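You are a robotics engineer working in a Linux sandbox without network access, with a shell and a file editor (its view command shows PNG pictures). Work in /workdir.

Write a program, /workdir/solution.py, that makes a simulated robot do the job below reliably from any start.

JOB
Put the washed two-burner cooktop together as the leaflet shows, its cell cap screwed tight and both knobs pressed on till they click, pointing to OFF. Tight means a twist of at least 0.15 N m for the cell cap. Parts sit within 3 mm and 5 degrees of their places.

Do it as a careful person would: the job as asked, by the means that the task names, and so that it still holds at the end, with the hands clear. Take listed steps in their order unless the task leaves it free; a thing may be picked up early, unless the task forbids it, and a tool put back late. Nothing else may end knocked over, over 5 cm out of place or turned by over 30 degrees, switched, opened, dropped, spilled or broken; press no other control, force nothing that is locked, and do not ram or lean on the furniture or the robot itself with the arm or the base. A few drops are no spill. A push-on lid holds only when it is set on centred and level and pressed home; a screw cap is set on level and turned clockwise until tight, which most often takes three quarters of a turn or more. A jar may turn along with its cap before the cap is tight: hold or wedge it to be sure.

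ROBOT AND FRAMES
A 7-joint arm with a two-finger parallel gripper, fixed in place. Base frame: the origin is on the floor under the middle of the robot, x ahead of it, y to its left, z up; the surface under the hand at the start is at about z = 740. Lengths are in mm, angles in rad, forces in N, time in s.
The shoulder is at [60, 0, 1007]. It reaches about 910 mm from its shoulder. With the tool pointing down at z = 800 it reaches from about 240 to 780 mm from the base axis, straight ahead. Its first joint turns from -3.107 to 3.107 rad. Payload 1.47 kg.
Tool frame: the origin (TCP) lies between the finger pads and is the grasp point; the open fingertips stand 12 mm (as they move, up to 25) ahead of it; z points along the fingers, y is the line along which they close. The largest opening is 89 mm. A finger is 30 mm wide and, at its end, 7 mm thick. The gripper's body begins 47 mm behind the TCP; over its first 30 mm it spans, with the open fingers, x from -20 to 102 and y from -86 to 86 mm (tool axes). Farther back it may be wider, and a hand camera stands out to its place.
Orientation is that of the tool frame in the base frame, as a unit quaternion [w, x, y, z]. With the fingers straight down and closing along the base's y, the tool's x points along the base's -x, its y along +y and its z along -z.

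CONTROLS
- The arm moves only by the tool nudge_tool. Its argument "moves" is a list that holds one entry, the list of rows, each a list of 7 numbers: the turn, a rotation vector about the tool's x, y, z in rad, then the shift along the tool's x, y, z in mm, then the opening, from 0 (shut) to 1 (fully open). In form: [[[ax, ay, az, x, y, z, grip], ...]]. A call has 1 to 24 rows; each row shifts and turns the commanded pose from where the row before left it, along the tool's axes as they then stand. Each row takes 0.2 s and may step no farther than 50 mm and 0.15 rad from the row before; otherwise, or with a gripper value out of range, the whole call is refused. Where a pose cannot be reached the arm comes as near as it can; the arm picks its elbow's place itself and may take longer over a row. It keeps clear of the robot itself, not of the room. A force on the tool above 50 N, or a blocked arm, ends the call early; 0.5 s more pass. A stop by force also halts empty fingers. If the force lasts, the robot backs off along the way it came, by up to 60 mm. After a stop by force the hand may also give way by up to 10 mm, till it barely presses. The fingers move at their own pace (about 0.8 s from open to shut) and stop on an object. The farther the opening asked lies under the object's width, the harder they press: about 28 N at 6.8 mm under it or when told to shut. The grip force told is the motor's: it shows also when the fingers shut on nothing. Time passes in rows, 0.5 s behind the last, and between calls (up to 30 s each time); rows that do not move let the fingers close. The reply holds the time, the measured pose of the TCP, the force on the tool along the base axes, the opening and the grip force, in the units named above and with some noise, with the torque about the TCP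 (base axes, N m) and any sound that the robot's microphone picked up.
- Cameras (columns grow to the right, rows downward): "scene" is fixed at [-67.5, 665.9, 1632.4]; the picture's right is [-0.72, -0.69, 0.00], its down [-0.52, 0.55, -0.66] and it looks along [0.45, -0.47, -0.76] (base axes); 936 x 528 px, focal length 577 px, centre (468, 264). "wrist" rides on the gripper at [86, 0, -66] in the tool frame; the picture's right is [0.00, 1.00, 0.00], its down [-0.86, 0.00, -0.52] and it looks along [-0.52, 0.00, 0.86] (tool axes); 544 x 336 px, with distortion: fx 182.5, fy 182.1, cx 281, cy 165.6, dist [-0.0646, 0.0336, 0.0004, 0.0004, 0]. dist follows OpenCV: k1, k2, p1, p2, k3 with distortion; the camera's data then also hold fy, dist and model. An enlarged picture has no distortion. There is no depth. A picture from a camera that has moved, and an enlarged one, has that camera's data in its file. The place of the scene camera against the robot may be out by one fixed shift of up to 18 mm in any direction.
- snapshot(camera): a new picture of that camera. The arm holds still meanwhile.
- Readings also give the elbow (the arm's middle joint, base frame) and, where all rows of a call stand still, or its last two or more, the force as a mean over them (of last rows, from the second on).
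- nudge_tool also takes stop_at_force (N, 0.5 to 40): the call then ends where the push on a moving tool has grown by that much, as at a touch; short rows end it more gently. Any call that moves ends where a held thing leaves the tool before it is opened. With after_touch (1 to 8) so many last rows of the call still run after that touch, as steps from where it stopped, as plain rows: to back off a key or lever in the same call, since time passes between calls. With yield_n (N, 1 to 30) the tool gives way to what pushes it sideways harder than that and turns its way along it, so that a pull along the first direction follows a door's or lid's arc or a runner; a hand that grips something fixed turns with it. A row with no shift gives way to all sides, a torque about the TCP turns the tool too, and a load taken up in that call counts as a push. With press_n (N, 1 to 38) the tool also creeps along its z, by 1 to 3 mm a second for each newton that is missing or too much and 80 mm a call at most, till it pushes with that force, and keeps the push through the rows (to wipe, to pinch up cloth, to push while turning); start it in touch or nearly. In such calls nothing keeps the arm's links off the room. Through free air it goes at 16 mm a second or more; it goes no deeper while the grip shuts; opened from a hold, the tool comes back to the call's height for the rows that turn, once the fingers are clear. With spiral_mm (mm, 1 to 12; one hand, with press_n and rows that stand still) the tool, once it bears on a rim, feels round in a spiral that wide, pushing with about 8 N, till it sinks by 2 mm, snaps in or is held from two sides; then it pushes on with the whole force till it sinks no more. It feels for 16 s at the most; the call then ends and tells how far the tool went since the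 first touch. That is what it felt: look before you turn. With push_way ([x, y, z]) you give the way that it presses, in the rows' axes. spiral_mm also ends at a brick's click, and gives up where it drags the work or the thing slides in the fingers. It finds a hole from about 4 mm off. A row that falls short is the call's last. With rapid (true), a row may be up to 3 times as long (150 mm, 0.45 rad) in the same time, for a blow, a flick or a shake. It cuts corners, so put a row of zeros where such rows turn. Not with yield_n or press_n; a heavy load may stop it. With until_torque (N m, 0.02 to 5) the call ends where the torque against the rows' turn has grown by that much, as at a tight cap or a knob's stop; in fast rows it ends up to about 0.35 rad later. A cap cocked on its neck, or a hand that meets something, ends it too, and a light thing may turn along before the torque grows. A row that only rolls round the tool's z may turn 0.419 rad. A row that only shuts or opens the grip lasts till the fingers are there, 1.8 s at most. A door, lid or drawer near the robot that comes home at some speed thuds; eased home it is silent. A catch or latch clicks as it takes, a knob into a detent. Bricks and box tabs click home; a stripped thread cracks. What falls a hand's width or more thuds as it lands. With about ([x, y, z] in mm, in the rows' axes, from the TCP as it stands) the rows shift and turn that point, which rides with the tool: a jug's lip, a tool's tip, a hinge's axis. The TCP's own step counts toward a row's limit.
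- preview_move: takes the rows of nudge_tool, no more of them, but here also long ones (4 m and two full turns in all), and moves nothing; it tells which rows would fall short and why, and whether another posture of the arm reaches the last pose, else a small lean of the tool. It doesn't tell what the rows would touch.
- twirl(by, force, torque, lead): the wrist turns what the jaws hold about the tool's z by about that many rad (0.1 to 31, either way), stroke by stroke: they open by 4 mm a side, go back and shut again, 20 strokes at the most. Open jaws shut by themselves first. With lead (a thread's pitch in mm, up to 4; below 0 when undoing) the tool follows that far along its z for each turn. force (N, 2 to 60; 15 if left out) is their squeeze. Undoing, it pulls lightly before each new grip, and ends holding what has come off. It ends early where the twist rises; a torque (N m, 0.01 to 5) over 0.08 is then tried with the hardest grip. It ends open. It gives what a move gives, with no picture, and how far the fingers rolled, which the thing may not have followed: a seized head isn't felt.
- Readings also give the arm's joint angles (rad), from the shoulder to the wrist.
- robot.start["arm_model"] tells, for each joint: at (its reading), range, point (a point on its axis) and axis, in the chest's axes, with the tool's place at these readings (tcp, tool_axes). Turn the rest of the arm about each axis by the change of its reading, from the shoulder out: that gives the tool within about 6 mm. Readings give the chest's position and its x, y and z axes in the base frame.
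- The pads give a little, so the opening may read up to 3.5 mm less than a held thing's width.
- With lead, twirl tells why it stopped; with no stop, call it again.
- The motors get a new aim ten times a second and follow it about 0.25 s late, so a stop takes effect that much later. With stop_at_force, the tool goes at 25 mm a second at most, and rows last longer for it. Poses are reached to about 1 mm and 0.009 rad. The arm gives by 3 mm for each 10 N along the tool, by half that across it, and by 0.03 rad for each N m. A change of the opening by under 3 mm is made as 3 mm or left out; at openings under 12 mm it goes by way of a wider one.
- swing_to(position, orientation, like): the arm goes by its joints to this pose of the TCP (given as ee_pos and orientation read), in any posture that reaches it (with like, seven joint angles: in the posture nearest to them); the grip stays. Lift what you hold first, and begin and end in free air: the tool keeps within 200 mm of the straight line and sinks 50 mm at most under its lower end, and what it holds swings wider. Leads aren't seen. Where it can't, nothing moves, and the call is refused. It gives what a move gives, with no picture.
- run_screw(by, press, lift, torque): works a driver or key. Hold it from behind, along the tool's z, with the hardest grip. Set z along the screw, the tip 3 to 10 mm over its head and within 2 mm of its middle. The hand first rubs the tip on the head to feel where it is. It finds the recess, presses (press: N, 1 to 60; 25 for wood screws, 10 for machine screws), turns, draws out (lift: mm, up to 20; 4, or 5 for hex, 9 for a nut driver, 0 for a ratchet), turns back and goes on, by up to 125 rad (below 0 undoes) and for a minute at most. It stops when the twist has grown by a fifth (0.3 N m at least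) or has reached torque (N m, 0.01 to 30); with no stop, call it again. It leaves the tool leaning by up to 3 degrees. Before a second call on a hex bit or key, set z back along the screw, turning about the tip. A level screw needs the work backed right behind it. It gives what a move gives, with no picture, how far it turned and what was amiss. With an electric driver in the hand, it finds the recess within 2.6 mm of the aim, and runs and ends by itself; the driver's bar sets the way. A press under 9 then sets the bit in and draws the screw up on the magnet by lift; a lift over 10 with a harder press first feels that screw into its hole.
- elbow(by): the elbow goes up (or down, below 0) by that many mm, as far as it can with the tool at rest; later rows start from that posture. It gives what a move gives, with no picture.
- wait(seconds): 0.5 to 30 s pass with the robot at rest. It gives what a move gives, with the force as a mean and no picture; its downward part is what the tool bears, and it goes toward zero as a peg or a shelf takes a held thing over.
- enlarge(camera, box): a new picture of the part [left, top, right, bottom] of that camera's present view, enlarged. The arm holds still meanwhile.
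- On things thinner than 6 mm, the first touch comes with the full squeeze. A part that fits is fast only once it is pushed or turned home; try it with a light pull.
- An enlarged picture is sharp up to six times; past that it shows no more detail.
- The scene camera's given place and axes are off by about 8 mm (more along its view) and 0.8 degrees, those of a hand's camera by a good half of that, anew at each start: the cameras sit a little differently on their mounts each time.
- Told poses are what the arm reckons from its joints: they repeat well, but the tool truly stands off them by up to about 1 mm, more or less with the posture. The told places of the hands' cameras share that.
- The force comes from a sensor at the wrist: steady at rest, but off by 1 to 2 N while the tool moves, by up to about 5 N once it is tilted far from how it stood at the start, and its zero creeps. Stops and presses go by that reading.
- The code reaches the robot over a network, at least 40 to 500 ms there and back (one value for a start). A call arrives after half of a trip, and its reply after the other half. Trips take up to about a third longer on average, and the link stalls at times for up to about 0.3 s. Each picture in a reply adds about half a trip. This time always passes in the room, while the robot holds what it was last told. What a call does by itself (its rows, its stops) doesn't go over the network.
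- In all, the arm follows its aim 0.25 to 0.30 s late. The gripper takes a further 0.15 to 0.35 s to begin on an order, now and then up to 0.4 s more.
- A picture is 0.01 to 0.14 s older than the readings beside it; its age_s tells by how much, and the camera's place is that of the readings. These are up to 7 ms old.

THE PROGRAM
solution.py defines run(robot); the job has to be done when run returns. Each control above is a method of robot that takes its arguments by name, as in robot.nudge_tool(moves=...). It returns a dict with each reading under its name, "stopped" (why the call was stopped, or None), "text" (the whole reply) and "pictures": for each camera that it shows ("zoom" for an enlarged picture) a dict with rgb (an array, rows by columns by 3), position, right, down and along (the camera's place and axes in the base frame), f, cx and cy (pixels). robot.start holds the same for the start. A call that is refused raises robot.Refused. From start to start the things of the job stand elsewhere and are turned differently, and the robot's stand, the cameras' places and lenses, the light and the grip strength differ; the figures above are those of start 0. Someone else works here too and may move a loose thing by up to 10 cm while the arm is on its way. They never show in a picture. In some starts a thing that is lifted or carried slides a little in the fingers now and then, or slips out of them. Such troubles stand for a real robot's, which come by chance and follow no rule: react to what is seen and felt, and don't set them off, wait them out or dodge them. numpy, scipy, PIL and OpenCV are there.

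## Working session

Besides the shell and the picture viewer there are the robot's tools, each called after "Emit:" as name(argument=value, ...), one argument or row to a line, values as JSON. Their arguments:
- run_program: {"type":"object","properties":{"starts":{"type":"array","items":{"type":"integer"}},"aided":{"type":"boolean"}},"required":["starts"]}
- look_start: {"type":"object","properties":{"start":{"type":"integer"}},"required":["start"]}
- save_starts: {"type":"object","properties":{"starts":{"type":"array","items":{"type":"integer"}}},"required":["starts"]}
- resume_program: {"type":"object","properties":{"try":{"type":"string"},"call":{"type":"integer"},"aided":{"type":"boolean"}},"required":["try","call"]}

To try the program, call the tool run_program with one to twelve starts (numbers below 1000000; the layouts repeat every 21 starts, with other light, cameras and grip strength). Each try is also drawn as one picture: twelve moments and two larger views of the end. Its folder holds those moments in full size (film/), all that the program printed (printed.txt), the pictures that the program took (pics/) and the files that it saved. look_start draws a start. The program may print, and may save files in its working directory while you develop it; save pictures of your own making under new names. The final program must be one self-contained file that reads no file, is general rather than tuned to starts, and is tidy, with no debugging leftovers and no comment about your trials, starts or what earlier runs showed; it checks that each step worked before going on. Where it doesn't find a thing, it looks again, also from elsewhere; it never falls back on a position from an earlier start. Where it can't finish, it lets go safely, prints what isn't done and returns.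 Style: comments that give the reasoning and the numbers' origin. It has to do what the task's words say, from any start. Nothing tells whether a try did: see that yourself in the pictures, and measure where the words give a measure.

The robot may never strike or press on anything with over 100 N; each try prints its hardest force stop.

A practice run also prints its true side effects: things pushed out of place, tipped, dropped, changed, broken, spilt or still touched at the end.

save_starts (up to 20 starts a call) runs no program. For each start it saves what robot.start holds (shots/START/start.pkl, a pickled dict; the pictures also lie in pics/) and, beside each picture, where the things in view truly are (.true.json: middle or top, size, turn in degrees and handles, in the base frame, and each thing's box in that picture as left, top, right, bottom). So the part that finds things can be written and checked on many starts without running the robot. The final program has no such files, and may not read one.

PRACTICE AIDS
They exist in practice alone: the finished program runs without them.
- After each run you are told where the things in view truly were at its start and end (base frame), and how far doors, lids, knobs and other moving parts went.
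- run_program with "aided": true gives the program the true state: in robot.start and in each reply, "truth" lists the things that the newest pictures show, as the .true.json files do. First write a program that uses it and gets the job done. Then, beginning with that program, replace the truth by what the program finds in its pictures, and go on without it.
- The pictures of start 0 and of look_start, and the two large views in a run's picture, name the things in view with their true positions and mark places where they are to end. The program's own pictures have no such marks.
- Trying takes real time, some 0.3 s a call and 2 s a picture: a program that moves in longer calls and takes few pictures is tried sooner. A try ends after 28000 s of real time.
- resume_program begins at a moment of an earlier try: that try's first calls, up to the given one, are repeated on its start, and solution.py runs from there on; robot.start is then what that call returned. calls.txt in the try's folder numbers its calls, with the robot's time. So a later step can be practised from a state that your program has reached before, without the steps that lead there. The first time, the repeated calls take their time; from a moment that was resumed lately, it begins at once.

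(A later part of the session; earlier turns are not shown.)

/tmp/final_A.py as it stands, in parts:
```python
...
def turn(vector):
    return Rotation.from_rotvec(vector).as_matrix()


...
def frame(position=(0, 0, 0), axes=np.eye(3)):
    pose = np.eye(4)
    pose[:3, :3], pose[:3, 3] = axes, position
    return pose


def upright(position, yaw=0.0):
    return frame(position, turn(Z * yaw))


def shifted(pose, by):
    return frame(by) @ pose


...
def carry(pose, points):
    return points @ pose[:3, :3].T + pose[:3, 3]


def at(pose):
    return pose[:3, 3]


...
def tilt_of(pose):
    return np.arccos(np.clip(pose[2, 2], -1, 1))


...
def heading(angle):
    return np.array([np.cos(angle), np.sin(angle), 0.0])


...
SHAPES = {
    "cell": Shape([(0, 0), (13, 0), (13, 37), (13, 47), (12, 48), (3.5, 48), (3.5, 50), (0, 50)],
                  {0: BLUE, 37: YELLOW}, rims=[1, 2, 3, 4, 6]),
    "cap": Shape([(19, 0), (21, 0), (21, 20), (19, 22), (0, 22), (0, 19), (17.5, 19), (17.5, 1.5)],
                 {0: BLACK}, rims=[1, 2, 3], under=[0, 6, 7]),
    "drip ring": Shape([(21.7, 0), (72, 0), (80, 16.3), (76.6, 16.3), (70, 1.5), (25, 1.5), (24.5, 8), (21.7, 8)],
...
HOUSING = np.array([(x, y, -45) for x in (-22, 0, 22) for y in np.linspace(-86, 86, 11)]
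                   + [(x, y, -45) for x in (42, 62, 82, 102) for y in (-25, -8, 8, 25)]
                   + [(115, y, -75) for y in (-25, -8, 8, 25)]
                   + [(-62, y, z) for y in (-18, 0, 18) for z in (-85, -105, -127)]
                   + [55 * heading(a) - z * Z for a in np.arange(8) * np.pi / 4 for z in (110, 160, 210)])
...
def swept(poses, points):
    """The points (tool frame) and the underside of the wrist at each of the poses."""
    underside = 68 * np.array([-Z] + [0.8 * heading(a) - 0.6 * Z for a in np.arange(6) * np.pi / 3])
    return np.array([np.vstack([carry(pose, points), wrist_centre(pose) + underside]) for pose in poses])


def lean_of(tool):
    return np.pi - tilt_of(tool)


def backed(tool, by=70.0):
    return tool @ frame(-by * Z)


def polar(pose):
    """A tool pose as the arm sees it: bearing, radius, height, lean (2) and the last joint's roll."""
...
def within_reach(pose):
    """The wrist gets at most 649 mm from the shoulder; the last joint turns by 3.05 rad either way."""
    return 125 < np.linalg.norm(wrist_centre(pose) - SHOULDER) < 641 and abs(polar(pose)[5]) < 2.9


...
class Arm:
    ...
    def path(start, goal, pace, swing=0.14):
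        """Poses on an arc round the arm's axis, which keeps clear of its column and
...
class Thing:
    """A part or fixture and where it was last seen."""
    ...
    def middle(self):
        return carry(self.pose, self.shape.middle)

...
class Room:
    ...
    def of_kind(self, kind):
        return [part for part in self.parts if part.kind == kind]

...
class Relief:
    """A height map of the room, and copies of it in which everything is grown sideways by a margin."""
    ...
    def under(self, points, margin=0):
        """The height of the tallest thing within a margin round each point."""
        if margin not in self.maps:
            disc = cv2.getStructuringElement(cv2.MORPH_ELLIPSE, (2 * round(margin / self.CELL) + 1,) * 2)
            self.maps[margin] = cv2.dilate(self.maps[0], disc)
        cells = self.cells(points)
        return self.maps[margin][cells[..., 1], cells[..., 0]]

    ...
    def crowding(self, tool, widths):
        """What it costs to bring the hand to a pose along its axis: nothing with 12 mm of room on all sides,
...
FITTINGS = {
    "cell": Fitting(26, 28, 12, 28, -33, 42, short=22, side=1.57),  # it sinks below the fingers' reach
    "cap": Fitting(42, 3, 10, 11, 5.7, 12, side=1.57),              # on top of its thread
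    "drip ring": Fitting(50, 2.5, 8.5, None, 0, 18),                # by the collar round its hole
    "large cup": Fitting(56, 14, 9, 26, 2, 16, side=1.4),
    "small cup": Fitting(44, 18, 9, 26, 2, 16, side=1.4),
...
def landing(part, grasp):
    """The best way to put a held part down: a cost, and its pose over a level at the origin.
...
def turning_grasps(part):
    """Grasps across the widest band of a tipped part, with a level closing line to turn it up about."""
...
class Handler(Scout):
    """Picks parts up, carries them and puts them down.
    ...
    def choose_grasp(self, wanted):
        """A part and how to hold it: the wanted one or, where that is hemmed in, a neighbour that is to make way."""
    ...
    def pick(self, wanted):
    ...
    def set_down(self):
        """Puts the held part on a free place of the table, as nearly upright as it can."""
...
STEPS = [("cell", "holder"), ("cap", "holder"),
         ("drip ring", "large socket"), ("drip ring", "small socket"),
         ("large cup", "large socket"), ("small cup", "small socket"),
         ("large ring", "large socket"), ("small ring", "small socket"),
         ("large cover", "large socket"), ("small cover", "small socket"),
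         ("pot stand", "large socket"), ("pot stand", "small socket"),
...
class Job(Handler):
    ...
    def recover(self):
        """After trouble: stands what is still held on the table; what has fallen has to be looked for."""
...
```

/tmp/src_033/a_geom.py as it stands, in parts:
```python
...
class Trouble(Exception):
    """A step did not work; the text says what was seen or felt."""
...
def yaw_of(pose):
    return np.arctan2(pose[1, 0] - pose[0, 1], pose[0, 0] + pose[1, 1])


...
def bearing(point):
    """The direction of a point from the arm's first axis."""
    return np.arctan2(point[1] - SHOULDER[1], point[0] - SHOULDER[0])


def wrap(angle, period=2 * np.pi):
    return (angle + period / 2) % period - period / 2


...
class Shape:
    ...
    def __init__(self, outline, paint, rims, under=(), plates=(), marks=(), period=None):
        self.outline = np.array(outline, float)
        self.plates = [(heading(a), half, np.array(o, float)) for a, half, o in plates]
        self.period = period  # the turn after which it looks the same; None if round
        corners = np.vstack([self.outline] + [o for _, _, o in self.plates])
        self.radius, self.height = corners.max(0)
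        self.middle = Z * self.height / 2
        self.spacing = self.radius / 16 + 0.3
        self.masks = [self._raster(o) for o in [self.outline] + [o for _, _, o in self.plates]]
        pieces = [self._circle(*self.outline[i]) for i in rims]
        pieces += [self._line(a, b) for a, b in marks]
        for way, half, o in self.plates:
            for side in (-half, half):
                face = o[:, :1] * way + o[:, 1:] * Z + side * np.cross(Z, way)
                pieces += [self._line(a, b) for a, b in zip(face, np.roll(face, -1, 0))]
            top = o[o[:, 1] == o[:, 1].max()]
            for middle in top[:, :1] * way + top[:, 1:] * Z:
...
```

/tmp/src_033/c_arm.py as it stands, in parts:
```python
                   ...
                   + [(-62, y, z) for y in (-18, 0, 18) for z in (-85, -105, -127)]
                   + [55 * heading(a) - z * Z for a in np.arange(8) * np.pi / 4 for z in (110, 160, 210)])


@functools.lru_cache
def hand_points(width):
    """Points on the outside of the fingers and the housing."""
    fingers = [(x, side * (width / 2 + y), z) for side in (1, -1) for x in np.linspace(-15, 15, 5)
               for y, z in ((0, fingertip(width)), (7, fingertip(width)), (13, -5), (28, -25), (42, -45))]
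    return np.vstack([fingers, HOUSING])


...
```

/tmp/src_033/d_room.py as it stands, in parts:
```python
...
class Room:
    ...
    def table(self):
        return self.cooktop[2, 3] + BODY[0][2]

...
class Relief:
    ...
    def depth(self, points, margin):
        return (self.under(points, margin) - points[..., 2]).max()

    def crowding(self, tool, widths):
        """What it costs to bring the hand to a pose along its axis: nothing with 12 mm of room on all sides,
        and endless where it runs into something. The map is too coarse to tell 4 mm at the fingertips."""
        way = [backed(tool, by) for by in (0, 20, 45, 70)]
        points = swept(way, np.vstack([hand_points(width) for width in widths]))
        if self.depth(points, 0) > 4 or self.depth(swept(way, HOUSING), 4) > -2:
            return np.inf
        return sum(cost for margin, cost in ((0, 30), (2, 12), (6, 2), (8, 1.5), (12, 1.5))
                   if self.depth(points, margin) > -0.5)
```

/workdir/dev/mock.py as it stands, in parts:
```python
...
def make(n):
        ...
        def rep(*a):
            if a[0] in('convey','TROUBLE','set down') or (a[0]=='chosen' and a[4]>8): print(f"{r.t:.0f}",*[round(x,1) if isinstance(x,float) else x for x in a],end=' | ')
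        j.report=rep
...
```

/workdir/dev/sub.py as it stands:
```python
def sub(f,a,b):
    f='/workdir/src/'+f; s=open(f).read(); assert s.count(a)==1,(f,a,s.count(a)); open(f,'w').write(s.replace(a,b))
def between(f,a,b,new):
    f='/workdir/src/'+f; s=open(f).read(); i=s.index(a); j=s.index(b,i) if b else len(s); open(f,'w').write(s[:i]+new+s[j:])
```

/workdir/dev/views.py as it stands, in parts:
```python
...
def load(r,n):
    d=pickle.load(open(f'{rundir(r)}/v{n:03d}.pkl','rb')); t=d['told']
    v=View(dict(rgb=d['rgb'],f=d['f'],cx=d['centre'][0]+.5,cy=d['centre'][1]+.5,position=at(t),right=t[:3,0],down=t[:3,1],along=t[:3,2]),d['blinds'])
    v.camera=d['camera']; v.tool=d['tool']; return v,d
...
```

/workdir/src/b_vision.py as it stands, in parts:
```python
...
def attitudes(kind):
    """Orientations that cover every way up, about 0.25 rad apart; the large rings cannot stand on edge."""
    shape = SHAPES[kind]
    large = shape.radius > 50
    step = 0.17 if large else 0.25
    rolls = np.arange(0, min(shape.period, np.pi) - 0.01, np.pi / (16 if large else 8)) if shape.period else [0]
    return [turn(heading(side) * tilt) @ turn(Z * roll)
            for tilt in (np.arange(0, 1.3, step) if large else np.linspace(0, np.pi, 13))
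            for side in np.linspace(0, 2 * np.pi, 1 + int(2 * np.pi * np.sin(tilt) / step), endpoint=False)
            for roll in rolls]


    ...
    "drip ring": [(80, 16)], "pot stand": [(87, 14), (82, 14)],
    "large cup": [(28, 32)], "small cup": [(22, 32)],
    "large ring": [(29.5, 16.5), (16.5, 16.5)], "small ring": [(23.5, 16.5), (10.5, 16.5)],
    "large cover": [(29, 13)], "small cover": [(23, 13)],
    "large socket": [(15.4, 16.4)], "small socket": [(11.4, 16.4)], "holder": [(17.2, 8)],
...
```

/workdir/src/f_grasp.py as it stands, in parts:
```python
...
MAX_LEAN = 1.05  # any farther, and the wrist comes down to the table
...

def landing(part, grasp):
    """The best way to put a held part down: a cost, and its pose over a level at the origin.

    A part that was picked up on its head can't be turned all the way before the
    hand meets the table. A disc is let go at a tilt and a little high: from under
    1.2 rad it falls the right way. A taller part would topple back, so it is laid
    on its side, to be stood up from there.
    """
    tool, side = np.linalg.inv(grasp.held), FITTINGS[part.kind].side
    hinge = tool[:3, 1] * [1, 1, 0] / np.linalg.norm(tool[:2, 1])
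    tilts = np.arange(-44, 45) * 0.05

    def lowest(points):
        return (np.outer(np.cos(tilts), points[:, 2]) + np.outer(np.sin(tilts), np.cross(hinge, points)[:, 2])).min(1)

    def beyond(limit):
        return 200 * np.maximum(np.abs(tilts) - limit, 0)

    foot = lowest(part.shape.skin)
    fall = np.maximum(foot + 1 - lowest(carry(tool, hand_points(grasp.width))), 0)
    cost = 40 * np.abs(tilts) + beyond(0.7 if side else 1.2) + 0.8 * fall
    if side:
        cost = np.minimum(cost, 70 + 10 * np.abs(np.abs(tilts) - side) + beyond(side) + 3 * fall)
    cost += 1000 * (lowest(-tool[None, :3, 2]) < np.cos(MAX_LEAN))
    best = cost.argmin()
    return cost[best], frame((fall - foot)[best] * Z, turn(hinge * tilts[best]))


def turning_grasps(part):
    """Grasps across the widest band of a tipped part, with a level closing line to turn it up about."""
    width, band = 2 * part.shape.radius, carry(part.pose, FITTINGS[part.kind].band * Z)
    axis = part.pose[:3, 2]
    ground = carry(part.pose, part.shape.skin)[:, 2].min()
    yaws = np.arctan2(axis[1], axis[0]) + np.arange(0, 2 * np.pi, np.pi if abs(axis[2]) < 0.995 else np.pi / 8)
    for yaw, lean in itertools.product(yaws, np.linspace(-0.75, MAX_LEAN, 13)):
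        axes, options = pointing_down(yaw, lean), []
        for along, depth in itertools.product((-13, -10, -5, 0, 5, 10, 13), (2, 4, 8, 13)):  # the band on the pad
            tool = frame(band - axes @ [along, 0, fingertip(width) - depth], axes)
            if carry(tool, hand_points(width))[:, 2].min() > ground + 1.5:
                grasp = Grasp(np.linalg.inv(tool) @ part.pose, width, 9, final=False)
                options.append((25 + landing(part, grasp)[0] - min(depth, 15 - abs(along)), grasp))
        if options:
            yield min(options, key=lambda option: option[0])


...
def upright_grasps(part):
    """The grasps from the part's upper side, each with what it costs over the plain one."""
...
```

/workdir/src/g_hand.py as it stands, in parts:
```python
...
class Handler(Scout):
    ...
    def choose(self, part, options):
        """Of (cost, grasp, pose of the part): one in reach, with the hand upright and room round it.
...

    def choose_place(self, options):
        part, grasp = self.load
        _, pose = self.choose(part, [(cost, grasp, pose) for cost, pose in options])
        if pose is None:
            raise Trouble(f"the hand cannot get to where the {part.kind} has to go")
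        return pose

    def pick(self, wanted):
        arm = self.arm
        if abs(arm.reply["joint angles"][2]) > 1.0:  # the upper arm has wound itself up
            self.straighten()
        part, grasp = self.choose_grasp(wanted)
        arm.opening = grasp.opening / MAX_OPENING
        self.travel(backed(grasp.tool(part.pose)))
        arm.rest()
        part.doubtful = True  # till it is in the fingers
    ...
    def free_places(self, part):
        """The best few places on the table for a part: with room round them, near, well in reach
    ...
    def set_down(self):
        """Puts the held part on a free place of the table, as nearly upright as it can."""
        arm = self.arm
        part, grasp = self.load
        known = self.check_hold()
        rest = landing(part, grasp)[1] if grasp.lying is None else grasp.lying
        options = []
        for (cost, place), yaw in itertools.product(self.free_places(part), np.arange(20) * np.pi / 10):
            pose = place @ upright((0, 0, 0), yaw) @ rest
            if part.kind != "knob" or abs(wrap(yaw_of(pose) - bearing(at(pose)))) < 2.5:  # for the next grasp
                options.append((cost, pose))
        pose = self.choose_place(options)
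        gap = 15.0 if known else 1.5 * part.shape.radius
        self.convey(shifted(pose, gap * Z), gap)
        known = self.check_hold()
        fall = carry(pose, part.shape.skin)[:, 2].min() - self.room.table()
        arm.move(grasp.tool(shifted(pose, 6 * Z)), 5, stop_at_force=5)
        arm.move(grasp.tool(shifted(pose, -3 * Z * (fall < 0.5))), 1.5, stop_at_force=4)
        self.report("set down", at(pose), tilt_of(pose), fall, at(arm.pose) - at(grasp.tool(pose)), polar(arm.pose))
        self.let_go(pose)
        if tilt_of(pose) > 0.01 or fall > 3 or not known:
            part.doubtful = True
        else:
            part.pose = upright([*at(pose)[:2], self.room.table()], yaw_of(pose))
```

```bash
cd /workdir && head -12 dev/views.py; cat dev/layouts.py; cat > /tmp/rep56.py <<'EOF'
import sys; sys.path.insert(0,'/workdir/dev')
exec(open('/workdir/dev/mock.py').read().split("if __name__")[0])
r,j=make(14)
cell=j.room.of_kind('cell')[0]
way=np.array([528-566,369-411,0.]); way/=np.linalg.norm(way)
for tilt in (1.15,1.2,1.25,1.3,1.35):
    axes=turn(np.cross(Z,way)*tilt)
    cell.pose=frame(np.array([528,369,764.])-axes@cell.shape.middle,axes)
    j.tried=[]; j.load=None
    part,g=j.choose_grasp(cell)
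    tool=g.tool(cell.pose)
    cost,rest=landing(cell,g)
    t=g.tool(rest)
    print(tilt,'lying' if g.lying is not None else 'turn',polar(tool).round(2),'landing',round(cost,1),round(tilt_of(rest),2),'lean',round(lean_of(t),2),'housing',carry(t,HOUSING)[:,2].min().round(1),'wrist',swept([shifted(t,[450,400,740])],HOUSING)[0,-7:,2].min().round())
    j.load=(cell,g)
    try: j.set_down(); print('ok')
    except Trouble as e: print(e)
EOF
python3 /tmp/rep56.py
```

```text
import sys,pickle,glob
exec(''.join(open(f).read() for f in sorted(glob.glob('/workdir/src/[a-z]_*.py'))))
from PIL import Image, ImageDraw
np.set_printoptions(precision=2,suppress=True,linewidth=200)
def rundir(r): return sorted(glob.glob('/workdir/runs/'+r+'*'))[0]
def load(r,n):
    d=pickle.load(open(f'{rundir(r)}/v{n:03d}.pkl','rb')); t=d['told']
    v=View(dict(rgb=d['rgb'],f=d['f'],cx=d['centre'][0]+.5,cy=d['centre'][1]+.5,position=at(t),right=t[:3,0],down=t[:3,1],along=t[:3,2]),d['blinds'])
    v.camera=d['camera']; v.tool=d['tool']; return v,d
def draw(v,kind,pose,text='',gamma=0.7):
    im=(255*(v.rgb/255.)**gamma).astype(np.uint8)
    if pose is not None and kind in SHAPES:
import json, numpy as np
def layout(s):
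    t={}
    for c in ('scene','wrist'):
        for th in json.load(open(f'/workdir/shots/{s}/pics/000_{c}.true.json'))['things']:
            t[(th['name'],tuple(th['centre']))]=th
    return list(t.values())
if __name__=='__main__':
  for s in range(21):
    T=[t for t in layout(s) if t['name'] not in('two-burner cooktop','leaflet')]
    o=[]
    for t in T:
        r=np.hypot(t['centre'][0]-60,t['centre'][1])
        if r<215 or r>715: o.append(f"{t['name'].replace('burner ','').replace('flame ','').replace('control ','').replace('igniter ','')} {r:.0f}")
    g=[]
    for i,a in enumerate(T):
        for b in T[:i]:
            d=np.hypot(*(np.array(a['centre'][:2])-b['centre'][:2]))-a['size'][0]/2-b['size'][0]/2
            if d<22: g.append(f"{a['name']}/{b['name']} {d:.0f}")
    print(s,o,'\n      ',g)Traceback (most recent call last):
  File "/tmp/rep56.py", line 2, in <module>
    exec(open('/workdir/dev/mock.py').read().split("if __name__")[0])
    ~~~~^^^^^^^^^^^^^^^^^^^^^^^^^^^^^^^^^^^^^^^^^^^^^^^^^^^^^^^^^^^^^
  File "<string>", line 2
    exec(open('/workdir/dev/views.py').read().split("
                                                    ^
SyntaxError: unterminated string literal (detected at line 2)
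```

```bash
cd /workdir && sed -i '2s/.*/from mock import */' /tmp/rep56.py && python3 /tmp/rep56.py
```

```text
1.15 lying [  0.66 594.69 769.55  -0.28   0.12  -1.97] landing 25.5 0.4 lean 0.95 housing 1.0 wrist 919.0
ok
1.2 lying [  0.65 595.37 770.22  -0.3    0.04  -1.69] landing 30.1 0.5 lean 0.9 housing 1.9 wrist 926.0
ok
1.25 turn [  0.67 593.37 782.52  -0.05   0.3    0.17] landing 30.6 0.7 lean 0.85 housing 1.0 wrist 940.0
the hand cannot get to where the cell has to go
1.3 turn [  0.67 589.78 787.67  -0.05   0.3    0.17] landing 29.9 0.7 lean 0.9 housing 1.0 wrist 938.0
the hand cannot get to where the cell has to go
1.35 turn [  0.67 587.5  790.33  -0.05   0.3    0.17] landing 31.3 0.7 lean 0.95 housing 1.0 wrist 935.0
the hand cannot get to where the cell has to go
```

```bash
cd /workdir && cat > dev/stress.py <<'EOF'
# offline: tumbled parts at random places; does the planner get to a final grasp?
import sys; sys.path.insert(0,'/workdir/dev')
from mock import *
import multiprocessing as mp
REST={'cell':[1.571,1.571,3.141],'cap':[1.571,3.141,3.141],'large cup':[1.0,1.4,3.141],'small cup':[1.07,1.4,3.141],'large ring':[3.141],'small ring':[3.141],
      'large cover':[3.1,0.42],'small cover':[3.1,0.42],'knob':[2.1,3.141,1.571]}
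TIP={'cell':0.45,'cap':1.0,'large cup':0.55,'small cup':0.48,'knob':1.0}
SIDE={'cell':1.571,'cap':1.571,'large cup':1.0,'small cup':1.07,'knob':2.1}
def rest_on(j,part,xy,axes):
    rel=Relief(j.room,part); pose=frame(np.r_[xy,0]-axes@part.shape.middle,axes)
    pts=carry(pose,part.shape.skin); ground=rel.under(pts)
    return shifted(pose,Z*(ground-pts[:,2]).max()), np.ptp(ground), ground.max()
def trial(seed):
    rng=np.random.default_rng(seed); n=int(rng.integers(21)); r,j=make(n)
    kind=list(REST)[seed%len(REST)]
    if not j.room.of_kind(kind): return None
    # earlier steps are done
    step=next(s for s in STEPS if s[0]==kind)
    for s in STEPS[:STEPS.index(step)]:
        loose=[p for p in j.room.of_kind(s[0]) if not p.fitted]
        if loose:
            loose[0].pose=upright(at(j.room.fixtures[s[1]].pose)+FITTINGS[s[0]].seat*Z,np.pi/4); loose[0].fitted=True
    part=j.room.of_kind(kind)[0]; seat=at(j.room.fixtures[step[1]].pose); start=at(part.pose).copy()
    for _ in range(200):
        xy=(start+(seat-start)*rng.uniform(0,1))[:2]+rng.normal(0,45,2)
        tilt=rng.choice(REST[kind]+[0.0]); axes=turn(heading(rng.uniform(0,7))*tilt)@turn(Z*rng.uniform(0,7)*(kind!='knob'))
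        if kind=='knob': axes=turn(Z*rng.uniform(0,7))@turn(X*tilt*rng.choice([-1,1]))
        pose,uneven,g=rest_on(j,part,xy,axes)
        if uneven<1 and (g<741 or abs(g-815)<1) and 230<np.hypot(xy[0]-60,xy[1])<740 and xy[0]>190: break
    else: return None
    part.pose=pose; log=[f"{seed} L{n} {kind} {xy.round()} z{g:.0f} tilt {tilt:.1f}"]
    def rep(*a):
        if a[0]=='chosen': log.append(f"c{a[4]:.0f}"+('' if a[1]==kind else f'({a[1]})'))
        if a[0]=='set down': log.append(f"[down tilt {a[2]:.2f} fall {a[3]:.0f}]")
    j.report=rep; troubles=0
    for attempt in range(12):
        try:
            if j.load: j.recover()
            j.pick(part)
            if j.load[1].final: return attempt,troubles,' '.join(log)
            p=j.load[0]; j.set_down()
            t=tilt_of(p.pose); k=p.kind
            if t>0.01:
                hinge=np.cross(Z,p.pose[:3,2]); hinge/=np.linalg.norm(hinge)
                new=0 if t<TIP.get(k,1.4) else (SIDE[k] if k in SIDE and t<2.5 else np.pi)
                p.pose=rest_on(j,p,p.middle()[:2],turn(hinge*(new-t))@p.pose[:3,:3])[0]
        except Trouble as e:
            log.append('!'+str(e)[:45]); troubles+=1
            if troubles>2: break
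    return 99,troubles,' '.join(log)
def safe(seed):
    cv2.setNumThreads(1)
    try: return trial(seed)
    except AttributeError as e: return 98,0,f'{seed} {e}'
if __name__=='__main__':
    with mp.Pool(int(sys.argv[3]) if len(sys.argv)>3 else 4) as p: out=[o for o in p.map(safe,range(int(sys.argv[1]),int(sys.argv[2])),1) if o]
    print(sorted(collections.Counter(o[0] for o in out).items()))
    for o in out:
        if o[0]>2 or o[1]: print(o[0],o[2][:330])
EOF
nproc; time OMP_NUM_THREADS=1 python3 dev/stress.py 0 90 $(nproc)
```

```text
2
[(0, 35), (1, 14), (2, 13), (5, 1), (99, 27)]
99 2 L17 large cup [ 309. -147.] z740 tilt 1.4 c35 !the hand cannot get to where the large cup ha !the hand cannot get to where the large cup ha !the hand cannot get to where the large cup ha
99 4 L15 large ring [411. 243.] z815 tilt 3.1 c98 !the hand cannot get to where the large ring h !the hand cannot get to where the large ring h !the hand cannot get to where the large ring h
99 7 L19 small cover [570. 320.] z740 tilt 3.1 c105 !the hand cannot get to where the small cover  !the hand cannot get to where the small cover  !the hand cannot get to where the small cover 
99 8 L15 knob [346.  30.] z740 tilt 3.1 c102 !the hand cannot get to where the knob has to  !the hand cannot get to where the knob has to  !the hand cannot get to where the knob has to 
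99 12 L12 small cup [303. 135.] z740 tilt 3.1 c106 !the hand cannot get to where the small cup ha !the hand cannot get to where the small cup ha !the hand cannot get to where the small cup ha
99 22 L16 large ring [282. 221.] z740 tilt 3.1 c98 !the hand cannot get to where the large ring h !the hand cannot get to where the large ring h !the hand cannot get to where the large ring h
99 25 L10 small cover [312. -27.] z740 tilt 3.1 c99 !the hand cannot get to where the small cover  !the hand cannot get to where the small cover  !the hand cannot get to where the small cover 
99 30 L2 small cup [445.  42.] z815 tilt 3.1 c106 !the hand cannot get to where the small cup ha !the hand cannot get to where the small cup ha !the hand cannot get to where the small cup ha
99 32 L18 small ring [439. -88.] z815 tilt 3.1 c103 !the hand cannot get to where the small ring h !the hand cannot get to where the small ring h !the hand cannot get to where the small ring h
99 34 L1 small cover [610. -79.] z815 tilt 3.1 c116 !the hand cannot get to where the small cover  !the hand cannot get to where the small cover  !the hand cannot get to where the small cover 
99 39 L20 small cup [ 415. -159.] z815 tilt 3.1 c105 !the hand cannot get to where the small cup ha !the hand cannot get to where the small cup ha !the hand cannot get to where the small cup ha
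99 40 L11 large ring [416.  86.] z815 tilt 3.1 c98 !the hand cannot get to where the large ring h !the hand cannot get to where the large ring h !the hand cannot get to where the large ring h
99 41 L13 small ring [ 315. -115.] z740 tilt 3.1 c115 !the hand cannot get to where the small ring h !the hand cannot get to where the small ring h !the hand cannot get to where the small ring h
99 49 L0 large ring [462. 159.] z815 tilt 3.1 c98 !the hand cannot get to where the large ring h !the hand cannot get to where the large ring h !the hand cannot get to where the large ring h
99 57 L1 small cup [474. -58.] z815 tilt 3.1 c105 !the hand cannot get to where the small cup ha !the hand cannot get to where the small cup ha !the hand cannot get to where the small cup ha
99 58 L10 large ring [408.  84.] z815 tilt 3.1 c98 !the hand cannot get to where the large ring h !the hand cannot get to where the large ring h !the hand cannot get to where the large ring h
99 59 L16 small ring [398. -89.] z815 tilt 3.1 c102 !the hand cannot get to where the small ring h !the hand cannot get to where the small ring h !the hand cannot get to where the small ring h
99 60 L3 large cover [ 313. -204.] z740 tilt 3.1 c104 !the hand cannot get to where the large cover  !the hand cannot get to where the large cover  !the hand cannot get to where the large cover 
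99 63 L9 cell [534.  99.] z815 tilt 3.1 c94 c26 [down tilt 1.50 fall 0] c56 c7 [down tilt 1.57 fall 0] c41 c17 [down tilt 0.55 fall 0] c40 !the hand cannot get to where the cell has to  !the hand cannot get to where the cell has to  !the hand cannot get to where the cell has to 
99 67 L16 large ring [319. 232.] z740 tilt 3.1 c98 !the hand cannot get to where the large ring h !the hand cannot get to where the large ring h !the hand cannot get to where the large ring h
99 68 L10 small ring [ 341. -144.] z740 tilt 3.1 c107 !the hand cannot get to where the small ring h !the hand cannot get to where the small ring h !the hand cannot get to where the small ring h
99 70 L13 small cover [300. 106.] z740 tilt 3.1 c105 !the hand cannot get to where the small cover  !the hand cannot get to where the small cover  !the hand cannot get to where the small cover 
99 77 L1 small ring [ 337. -155.] z740 tilt 3.1 c102 !the hand cannot get to where the small ring h !the hand cannot get to where the small ring h !the hand cannot get to where the small ring h
99 79 L2 small cover [232. 187.] z740 tilt 3.1 c103 !the hand cannot get to where the small cover  !the hand cannot get to where the small cover  !the hand cannot get to where the small cover 
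5 81 L1 cell [474. 519.] z740 tilt 1.6 c39 c32 [down tilt 0.55 fall 0] c63 c25 [down tilt 1.57 fall 0] c61 c22 [down tilt 1.57 fall 0] c58 c28 [down tilt 1.57 fall 0] c40 c31 [down tilt 0.40 fall 0] c0
99 84 L13 small cup [394. -89.] z815 tilt 3.1 c105 !the hand cannot get to where the small cup ha !the hand cannot get to where the small cup ha !the hand cannot get to where the small cup ha
99 87 L12 large cover [ 294. -108.] z740 tilt 3.1 c98 !the hand cannot get to where the large cover  !the hand cannot get to where the large cover  !the hand cannot get to where the large cover 
99 88 L10 small cover [434.   5.] z815 tilt 3.1 c102 !the hand cannot get to where the small cover  !the hand cannot get to where the small cover  !the hand cannot get to where the small cover 
real	1m40.329s
user	3m6.557s
sys	0m1.777s
```

```bash
cd /workdir && python3 - <<'EOF'
import sys; sys.path.insert(0,'dev')
from sub import *
sub('a_geom.py','''        self.middle = Z * self.height / 2
''','''        self.middle = Z * self.height / 2
        self.tipping = np.arctan2(self.outline[self.outline[:, 1] < 1, 0].max(), self.height / 2)  # its foot's limit
''')
between('f_grasp.py','def landing(part, grasp):','def turning_grasps','''def landing(part, grasp, lean=MAX_LEAN):
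    """The best way to put a held part down: a cost, and its pose over a level at the origin.

    A part that was picked up on its head can't be turned all the way before the
    hand meets the table. A disc is let go at a tilt and a little high: from under
    1.2 rad it falls the right way. A taller part would topple back, so it is laid
    on its side, to be stood up from there.
    """
    tool, side = np.linalg.inv(grasp.held), FITTINGS[part.kind].side
    hinge = tool[:3, 1] * [1, 1, 0] / np.linalg.norm(tool[:2, 1])
    tilts = np.arange(-63, 64) * 0.05

    def lowest(points):
        return (np.outer(np.cos(tilts), points[:, 2]) + np.outer(np.sin(tilts), np.cross(hinge, points)[:, 2])).min(1)

    def beyond(limit):
        return 200 * np.maximum(np.abs(tilts) - limit, 0)

    foot = lowest(part.shape.skin)
    hand = np.minimum(lowest(carry(tool, hand_points(grasp.width))) - 1, lowest(carry(tool, HOUSING)) - HOUSING_GAP - 1)
    fall = np.maximum(foot - hand, 0)
    cost = 40 * np.abs(tilts) + 0.8 * fall
    if side:  # its weight lies above its middle, so it is trusted with two thirds of its tipping angle
        cost = np.minimum(cost + 3 * beyond(0.65 * part.shape.tipping),
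                          70 + 10 * np.abs(np.abs(tilts) - side) + beyond(side) + 3 * fall)
    else:
        cost += beyond(1.2)
    cost += 1000 * (lowest(-tool[None, :3, 2]) < np.cos(lean))
    best = cost.argmin()
    return cost[best], frame((fall - foot)[best] * Z, turn(hinge * tilts[best]))


def handy(part, pose):
    """Can the last joint get round to the next grasp of a part that is put down so? For that the
    camera has to be on the side of a knob's pointer, or of the top of a part that lies on its side."""
    if FITTINGS[part.kind].side and part.shape.tipping < tilt_of(pose) < 2.8:
        return abs(wrap(np.arctan2(pose[1, 2], pose[0, 2]) - bearing(at(pose)))) < 2.0
    return part.kind != "knob" or tilt_of(pose) > 2.8 or abs(wrap(yaw_of(pose) - bearing(at(pose)))) < 2.5


''')
sub('c_arm.py','''(110, 160, 210)])
''','''(110, 160, 210)])
HOUSING_GAP = 2.0  # the least that they must stay above anything: twice the arm's error
''')
sub('d_room.py','''self.depth(swept(way, HOUSING), 4) > -2:''','''self.depth(swept(way, HOUSING), 4) > -HOUSING_GAP:''')
between('g_hand.py','''    def choose_place(self, options):''','''    def pick(self''','''    def choose_place(self, *choices):
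        """A pose for the held part, from the first list of (cost, pose) that has one within reach."""
        part, grasp = self.load
        for options in choices:
            _, pose = self.choose(part, [(cost, grasp, pose) for cost, pose in options])
            if pose is not None:
                return pose
        raise Trouble(f"the hand cannot get to where the {part.kind} has to go")

''')
between('g_hand.py','''        rest = landing(part, grasp)[1] if grasp.lying''','''        gap = 15.0 if known''','''        spots = [(cost, place @ upright((0, 0, 0), yaw))
                 for cost, place in self.free_places(part) for yaw in np.arange(20) * np.pi / 10]
        rests = [landing(part, grasp, lean)[1] for lean in (MAX_LEAN, 0.7, 0.2)]
        if grasp.lying is not None:
            rests.insert(0, grasp.lying)
        pose = self.choose_place(*([(cost + 60 * (not handy(part, spot @ rest)), spot @ rest) for cost, spot in spots]
                                   for rest in rests))
''')
EOF
grep -n "def spot" src/*.py; sed -i 's/spots = \[(cost, place @/places = [(cost, place @/; s/not handy(part, spot @ rest)), spot @ rest) for cost, spot in spots\]/not handy(part, place @ rest)), place @ rest)\n                                    for cost, place in places]/' src/g_hand.py; sed -n '/def set_down/,$p' src/g_hand.py
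```

```text
src/b_vision.py:330:def spot(view, kinds, level, most=3, least=0.4):
    def set_down(self):
        """Puts the held part on a free place of the table, as nearly upright as it can."""
        arm = self.arm
        part, grasp = self.load
        known = self.check_hold()
        places = [(cost, place @ upright((0, 0, 0), yaw))
                 for cost, place in self.free_places(part) for yaw in np.arange(20) * np.pi / 10]
        rests = [landing(part, grasp, lean)[1] for lean in (MAX_LEAN, 0.7, 0.2)]
        if grasp.lying is not None:
            rests.insert(0, grasp.lying)
        pose = self.choose_place(*([(cost + 60 * (not handy(part, place @ rest)), place @ rest)
                                    for cost, place in places]
                                   for rest in rests))
        gap = 15.0 if known else 1.5 * part.shape.radius
        self.convey(shifted(pose, gap * Z), gap)
        known = self.check_hold()
        fall = carry(pose, part.shape.skin)[:, 2].min() - self.room.table()
        arm.move(grasp.tool(shifted(pose, 6 * Z)), 5, stop_at_force=5)
        arm.move(grasp.tool(shifted(pose, -3 * Z * (fall < 0.5))), 1.5, stop_at_force=4)
        self.report("set down", at(pose), tilt_of(pose), fall, at(arm.pose) - at(grasp.tool(pose)), polar(arm.pose))
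        self.let_go(pose)
        if tilt_of(pose) > 0.01 or fall > 3 or not known:
            part.doubtful = True
        else:
            part.pose = upright([*at(pose)[:2], self.room.table()], yaw_of(pose))
```

```bash
cd /workdir && python3 - <<'EOF'
import sys; sys.path.insert(0,'dev')
from sub import *
between('g_hand.py','''        places = [(cost, place @ upright''','''        gap = 15.0 if known''','''        places = self.free_places(part)

        def options(rest):
            for (cost, place), yaw in itertools.product(places, np.arange(20) * np.pi / 10):
                pose = place @ upright((0, 0, 0), yaw) @ rest
                yield cost + (0 if handy(part, pose) else 60), pose

        # Where there is no room for a leaning hand, the part is turned up less far.
        rests = [grasp.lying] + [landing(part, grasp, lean)[1] for lean in (MAX_LEAN, 0.7, 0.2)]
        pose = self.choose_place(*(options(rest) for rest in rests if rest is not None))
''')
EOF
time OMP_NUM_THREADS=1 python3 dev/stress.py 0 180 2
```

```text
[(0, 80), (1, 63), (2, 29), (3, 3), (4, 4), (5, 1)]
4 8 L15 knob [346.  30.] z740 tilt 3.1 c105 c17 [down tilt 2.15 fall 0] c72 c1 [down tilt 2.10 fall 0] c71 c0 [down tilt 2.10 fall 0] c45 c11 [down tilt 0.45 fall 3] c1
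4 38 L5 large cup [559.  37.] z815 tilt 3.1 c120 c33 [down tilt 1.50 fall 0] c49 c11 [down tilt 1.00 fall 0] c51 c14 [down tilt 1.00 fall 0] c38 c22 [down tilt 0.40 fall 0] c5
3 63 L9 cell [534.  99.] z815 tilt 3.1 c94 c26 [down tilt 1.50 fall 0] c56 c7 [down tilt 1.57 fall 0] c29 c16 [down tilt 0.10 fall 0] c0
3 74 L4 large cup [294.  30.] z740 tilt 3.1 c104 c28 [down tilt 1.40 fall 0] c48 c18 [down tilt 1.00 fall 0] c13 c24 [down tilt 0.00 fall 0] c0
5 81 L1 cell [474. 519.] z740 tilt 1.6 c59 c22 [down tilt 1.57 fall 0] c58 c18 [down tilt 1.57 fall 0] c58 c22 [down tilt 1.57 fall 0] c60 c22 [down tilt 1.57 fall 0] c41 c27 [down tilt 0.20 fall 0] c0
4 99 L20 cell [493. 124.] z815 tilt 3.1 c94 c32 [down tilt 1.50 fall 0] c57 c14 [down tilt 1.57 fall 0] c59 c16 [down tilt 1.57 fall 0] c27 c24 [down tilt 0.00 fall 0] c0
3 143 L19 knob [409.  75.] z815 tilt 3.1 c87 c16 [down tilt 2.10 fall 0] c73 c3 [down tilt 2.10 fall 0] c48 c13 [down tilt 0.65 fall 0] c1
4 162 L11 cell [444. 541.] z740 tilt 3.1 c104 c30 [down tilt 1.55 fall 1] c55 c18 [down tilt 1.57 fall 0] c57 c17 [down tilt 1.57 fall 0] c30 c24 [down tilt 0.00 fall 0] c0
real	3m44.885s
user	6m47.116s
sys	0m3.212s
```

```bash
cd /workdir && cat > /tmp/s81.py <<'EOF'
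import sys; sys.path.insert(0,'/workdir/dev')
import stress
from stress import *
oc=Handler.choose_grasp
def cg(self,w):
    rel=Relief(self.room,w)
    print('part',w.middle().round(),'axis rel',round(wrap(np.arctan2(w.pose[1,2],w.pose[0,2])-bearing(at(w.pose))),2),'tilt',round(tilt_of(w.pose),2))
    print('   ',[(round(c),round(polar(g.tool(w.pose))[5],1),round(lean_of(g.tool(w.pose)),1),int(within_reach(g.tool(w.pose)) and within_reach(backed(g.tool(w.pose)))),rel.crowding(g.tool(w.pose),(g.opening,g.width))) for c,g in sorted(turning_grasps(w),key=lambda o:o[0])[:6]] if tilt_of(w.pose)>.3 else '')
    return oc(self,w)
Handler.choose_grasp=cg
for s in (81,8): print(trial(s))
EOF
python3 /tmp/s81.py | sed 's/np.float64//g'
```

```text
part [474. 519. 753.] axis rel 0.67 tilt 1.57
    [(20, (0.6), (0.6), 0, 1.5), (20, (-2.5), (0.9), 0, 0), (20, (-2.5), (1.1), 0, 0), (23, (0.6), (0.7), 0, inf), (24, (0.6), (0.4), 0, 1.5), (24, (-2.5), (0.7), 0, 0)]
part [499. 423. 753.] axis rel 0.15 tilt 1.57
    [(20, (0.1), (0.6), 0, 5.0), (20, (-3.0), (0.9), 0, 5.0), (20, (-3.0), (1.1), 0, inf), (23, (0.1), (0.8), 0, inf), (24, (0.1), (0.4), 0, 5.0), (24, (-3.0), (0.8), 0, 5.0)]
part [416. 314. 753.] axis rel -1.11 tilt 1.57
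    [(20, (-1.1), (0.6), 1, inf), (20, (2.1), (0.9), 1, inf), (20, (2.1), (1.1), 1, inf), (23, (-1.1), (0.8), 1, inf), (24, (-1.1), (0.4), 1, inf), (24, (2.1), (0.8), 1, inf)]
part [314. 266. 753.] axis rel 0.11 tilt 1.57
    [(20, (0.1), (0.6), 1, inf), (20, (-3.0), (0.9), 0, inf), (20, (-3.0), (1.1), 0, inf), (23, (0.1), (0.8), 1, inf), (24, (0.1), (0.4), 1, inf), (24, (-3.0), (0.8), 0, inf)]
part [314. 266. 753.] axis rel 0.78 tilt 1.57
    [(20, (0.7), (0.6), 1, inf), (20, (-2.4), (0.9), 1, inf), (20, (-2.4), (1.1), 1, inf), (23, (0.7), (0.7), 1, inf), (24, (0.7), (0.4), 1, inf), (24, (-2.4), (0.7), 1, inf)]
part [317. 262. 765.] axis rel -1.82 tilt 0.0
    
(5, 0, '81 L1 cell [474. 519.] z740 tilt 1.6 c59 c22 [down tilt 1.57 fall 0] c58 c18 [down tilt 1.57 fall 0] c58 c22 [down tilt 1.57 fall 0] c60 c22 [down tilt 1.57 fall 0] c41 c27 [down tilt 0.20 fall 0] c0')
part [346.  30. 753.] axis rel -1.75 tilt 3.14
    [(82, (-1.8), (0.9), 1, inf), (82, (-1.8), (1.1), 1, inf), (82, (-1.3), (0.6), 1, inf), (82, (-1.3), (0.5), 1, inf), (82, (-1.3), (0.3), 1, inf), (82, (-1.4), (0.2), 1, inf)]
part [375. 358. 761.] axis rel -1.81 tilt 2.1
    [(36, (1.4), (1.1), 1, inf), (39, (-1.8), (0.6), 1, inf), (39, (-1.8), (0.7), 1, inf), (40, (1.4), (0.9), 1, inf), (43, (-1.8), (0.4), 1, inf), (47, (1.4), (0.8), 1, inf)]
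part [369. 366. 761.] axis rel -1.2 tilt 2.1
    [(36, (2.0), (1.1), 1, inf), (39, (-1.2), (0.6), 1, inf), (39, (-1.2), (0.8), 1, inf), (40, (2.0), (0.9), 1, inf), (41, (-1.2), (0.4), 1, inf), (47, (2.0), (0.8), 1, inf)]
part [369. 367. 761.] axis rel -0.57 tilt 2.1
    [(36, (2.6), (1.1), 0, 0), (39, (-0.5), (0.6), 1, 0), (39, (-0.5), (0.7), 1, 0), (40, (2.6), (0.9), 0, 0), (41, (-0.6), (0.4), 1, 0), (47, (2.6), (0.7), 1, 0)]
part [374. 366. 752.] axis rel -0.86 tilt 0.0
    
(4, 0, '8 L15 knob [346.  30.] z740 tilt 3.1 c105 c17 [down tilt 2.15 fall 0] c72 c1 [down tilt 2.10 fall 0] c71 c0 [down tilt 2.10 fall 0] c45 c11 [down tilt 0.45 fall 3] c1')
```

```bash
cd /workdir && python3 - <<'EOF'
import sys; sys.path.insert(0,'dev')
from sub import *
between('f_grasp.py','def handy(part, pose):','def turning_grasps','')
s=open('src/f_grasp.py').read()+'''

def next_grasps(kind, rest):
    """The pose that a part settles in when let go in another, and its best grasps there as (cost, grasp).
    There are few of them for a part on its side and for a knob; anything else can be had from all sides."""
    if FITTINGS[kind].side and tilt_of(rest) > SHAPES[kind].tipping:
        return rest, sorted(turning_grasps(Thing(kind, rest)), key=lambda option: option[0])[:5]
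    part = Thing(kind, upright((0, 0, 0), yaw_of(rest)))
    return part.pose, upright_grasps(part)[:1] if kind == "knob" else []


def awkwardness(relief, grasp, pose):
    """What it costs to hold a part so at a pose: least with the hand upright and room round it."""
    tool = grasp.tool(pose)
    if lean_of(tool) > MAX_LEAN + 0.05 or not within_reach(tool) or not within_reach(backed(tool)):
        return np.inf
    return relief.crowding(tool, (grasp.opening, grasp.width)) + 10 * lean_of(tool) + 0.4 * abs(polar(tool)[5])
'''
open('src/f_grasp.py','w').write(s)
between('g_hand.py','''        """Of (cost, grasp, pose of the part)''','''        def repeats''','''        """Of (cost, grasp, pose of the part): the best one that the arm can get to.
        Gives its grasp and pose, or None twice."""
        relief = Relief(self.room, part)
        rated = [(cost + awkwardness(relief, grasp, pose), grasp.tool(pose), grasp, pose)
                 for cost, grasp, pose in options]
        rated = [option for option in rated if np.isfinite(option[0])]

''')
between('g_hand.py','''        places = self.free_places(part)
''','''        # Where there is no room for a leaning''','''        places, relief = self.free_places(part), Relief(self.room, part)

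        def options(rest):
            """Each place and turn, rated also by how well the part can be picked up from there."""
            settled, grasps = next_grasps(part.kind, rest)
            for (cost, place), yaw in itertools.product(places, np.arange(20) * np.pi / 10):
                turned = place @ upright((0, 0, 0), yaw)
                after = [price + awkwardness(relief, then, turned @ settled) for price, then in grasps]
                yield cost + min([120, *after]), turned @ rest

''')
EOF
time OMP_NUM_THREADS=1 python3 dev/stress.py 0 270 2
```

```text
[(0, 120), (1, 97), (2, 50), (3, 2), (99, 1)]
3 190 L6 cap [ 426. -604.] z740 tilt 3.1 c98 c152 [down tilt 1.55 fall 0] c59 c41 [down tilt 1.57 fall 0] c26 c148 [down tilt 0.00 fall 3] c1
3 200 L0 large cup [485.  85.] z815 tilt 3.1 c104 c155 [down tilt 1.40 fall 0] c58 c36 [down tilt 1.00 fall 0] c12 c156 [down tilt 0.00 fall 0] c0
99 225 L18 cell [655. 291.] z740 tilt 1.6 c3(drip ring) c142(drip ring) [down tilt 0.00 fall 0] !the hand cannot get to the cell !the hand cannot get to the cell !the hand cannot get to the cell
real	5m13.466s
user	9m2.087s
sys	0m3.753s
```

```bash
cd /workdir && cat > dev/stress2.py <<'EOF'
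# offline: tumbled parts right against the cooktop's walls
import sys; sys.path.insert(0,'/workdir/dev')
from stress import *
def trial2(seed,verbose=False):
    cv2.setNumThreads(1)
    rng=np.random.default_rng(seed); n=int(rng.integers(21)); r,j=make(n)
    kind=(list(REST)+['cell','cap','knob'])[seed%12]
    if not j.room.of_kind(kind): return None
    step=next(s for s in STEPS if s[0]==kind)
    for s in STEPS[:STEPS.index(step)]:
        loose=[p for p in j.room.of_kind(s[0]) if not p.fitted]
        if loose:
            loose[0].pose=upright(at(j.room.fixtures[s[1]].pose)+FITTINGS[s[0]].seat*Z,np.pi/4); loose[0].fitted=True
    part=j.room.of_kind(kind)[0]
    for _ in range(200):
        wall=rng.choice(3) if kind in('cell','cap','knob') else 0
        out=[-X,Y,-Y][wall]; p=[(-145,rng.uniform(-260,260),0),(rng.uniform(-140,140),275,0),(rng.uniform(-140,140),-275,0)][wall]
        tilt=rng.choice(REST[kind]+[0.0]); 
        side=rng.uniform(0,7) if rng.random()<.5 else np.arctan2(out[1],out[0])+np.pi*rng.integers(2)+rng.normal(0,.1)
        axes=turn(Z*side)@turn(X*tilt)
        sk=(part.shape.skin-part.shape.middle)@axes.T; gap=rng.uniform(0,10)
        xy=(carry(j.room.cooktop,np.array(p,float))+out*(gap-(sk@out).min()))[:2]
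        pose=frame(np.r_[xy,740-sk[:,2].min()]-axes@part.shape.middle,axes)
        keep=j.room.cooktop; pts=carry(pose,part.shape.skin); pts=pts[(pts-carry(keep,np.array(p,float)))@out>3]
        if Relief(j.room,part).under(pts).max()<741: break
    else: return None
    part.pose=pose; loc=carry(np.linalg.inv(j.room.cooktop),part.middle())
    head=f"{seed} L{n} {kind} {loc[:2].round()} wall {wall} gap {gap:.0f} tilt {tilt:.1f} side {wrap(side-np.arctan2(out[1],out[0]),np.pi):.1f}"
    log=[]; j.report=lambda *a: log.append(f"c{a[4]:.0f}({a[1]})") if a[0]=='chosen' else None
    for attempt in range(4):
        try:
            j.pick(part)
            if j.load[0] is part: return attempt,head+' '+' '.join(log)
            j.set_down()
        except Trouble as e: return 99,head+' '+' '.join(log)
    return 98,head+' '+' '.join(log)
if __name__=='__main__':
    with mp.Pool(2) as p: out=[o for o in p.map(trial2,range(int(sys.argv[1]),int(sys.argv[2])),1) if o]
    print(sorted(collections.Counter(o[0] for o in out).items()))
    for o in out:
        if o[0]>1: print(o[0],o[1][:200])
EOF
time OMP_NUM_THREADS=1 python3 dev/stress2.py 0 180
```

```text
[(0, 161), (1, 5), (98, 7), (99, 7)]
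98 14 L3 large cup [-180.  -17.] wall 0 gap 7 tilt 3.1 side 1.4 c0(small cup) c141(small cup) c0(small cup) c142(small cup) c1(small cup) c142(small cup) c1(small cup) c142(small cup)
98 24 L8 cell [-167.  -49.] wall 0 gap 7 tilt 1.6 side 0.1 c0(large cup) c143(large cup) c0(small cup) c136(small cup) c0(small cup) c136(small cup) c0(small cup) c137(small cup)
99 52 L20 large ring [-175.   39.] wall 0 gap 0 tilt 0.0 side 0.0 
99 64 L10 large ring [-181.   12.] wall 0 gap 6 tilt 0.0 side -0.1 c3(small cover) c138(small cover)
98 70 L13 cap [-50. 296.] wall 1 gap 0 tilt 0.0 side -0.1 c0(pot stand) c126(pot stand) c0(pot stand) c126(pot stand) c1(pot stand) c126(pot stand) c0(pot stand) c126(pot stand)
99 71 L19 knob [-169.   14.] wall 0 gap 2 tilt 1.6 side 0.5 
98 81 L1 cell [115. 292.] wall 1 gap 1 tilt 1.6 side 0.1 c0(drip ring) c151(drip ring) c0(drip ring) c151(drip ring) c0(drip ring) c151(drip ring) c1(drip ring) c152(drip ring)
99 92 L9 knob [-42. 293.] wall 1 gap 0 tilt 1.6 side -0.1 
98 129 L11 cell [111. 292.] wall 1 gap 4 tilt 1.6 side -0.0 c0(drip ring) c147(drip ring) c0(drip ring) c147(drip ring) c0(drip ring) c147(drip ring) c1(drip ring) c147(drip ring)
98 141 L8 cell [ -89. -291.] wall 2 gap 3 tilt 1.6 side 0.0 c1(large cover) c131(large cover) c0(pot stand) c127(pot stand) c0(pot stand) c127(pot stand) c0(pot stand) c127(pot stand)
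98 159 L18 small cup [-170.   40.] wall 0 gap 3 tilt 0.0 side -0.1 c1(large ring) c140(large ring) c2(small ring) c139(small ring) c0(small ring) c135(small ring) c0(small ring) c136(small ring)
99 160 L1 large ring [-175.   47.] wall 0 gap 0 tilt 0.0 side 0.2 
99 164 L11 knob [-164.  -75.] wall 0 gap 0 tilt 0.0 side -0.0 
99 173 L17 small ring [-177.    3.] wall 0 gap 8 tilt 3.1 side 1.3 c1(small cover) c136(small cover)
real	2m39.361s
user	4m30.966s
sys	0m1.171s
```

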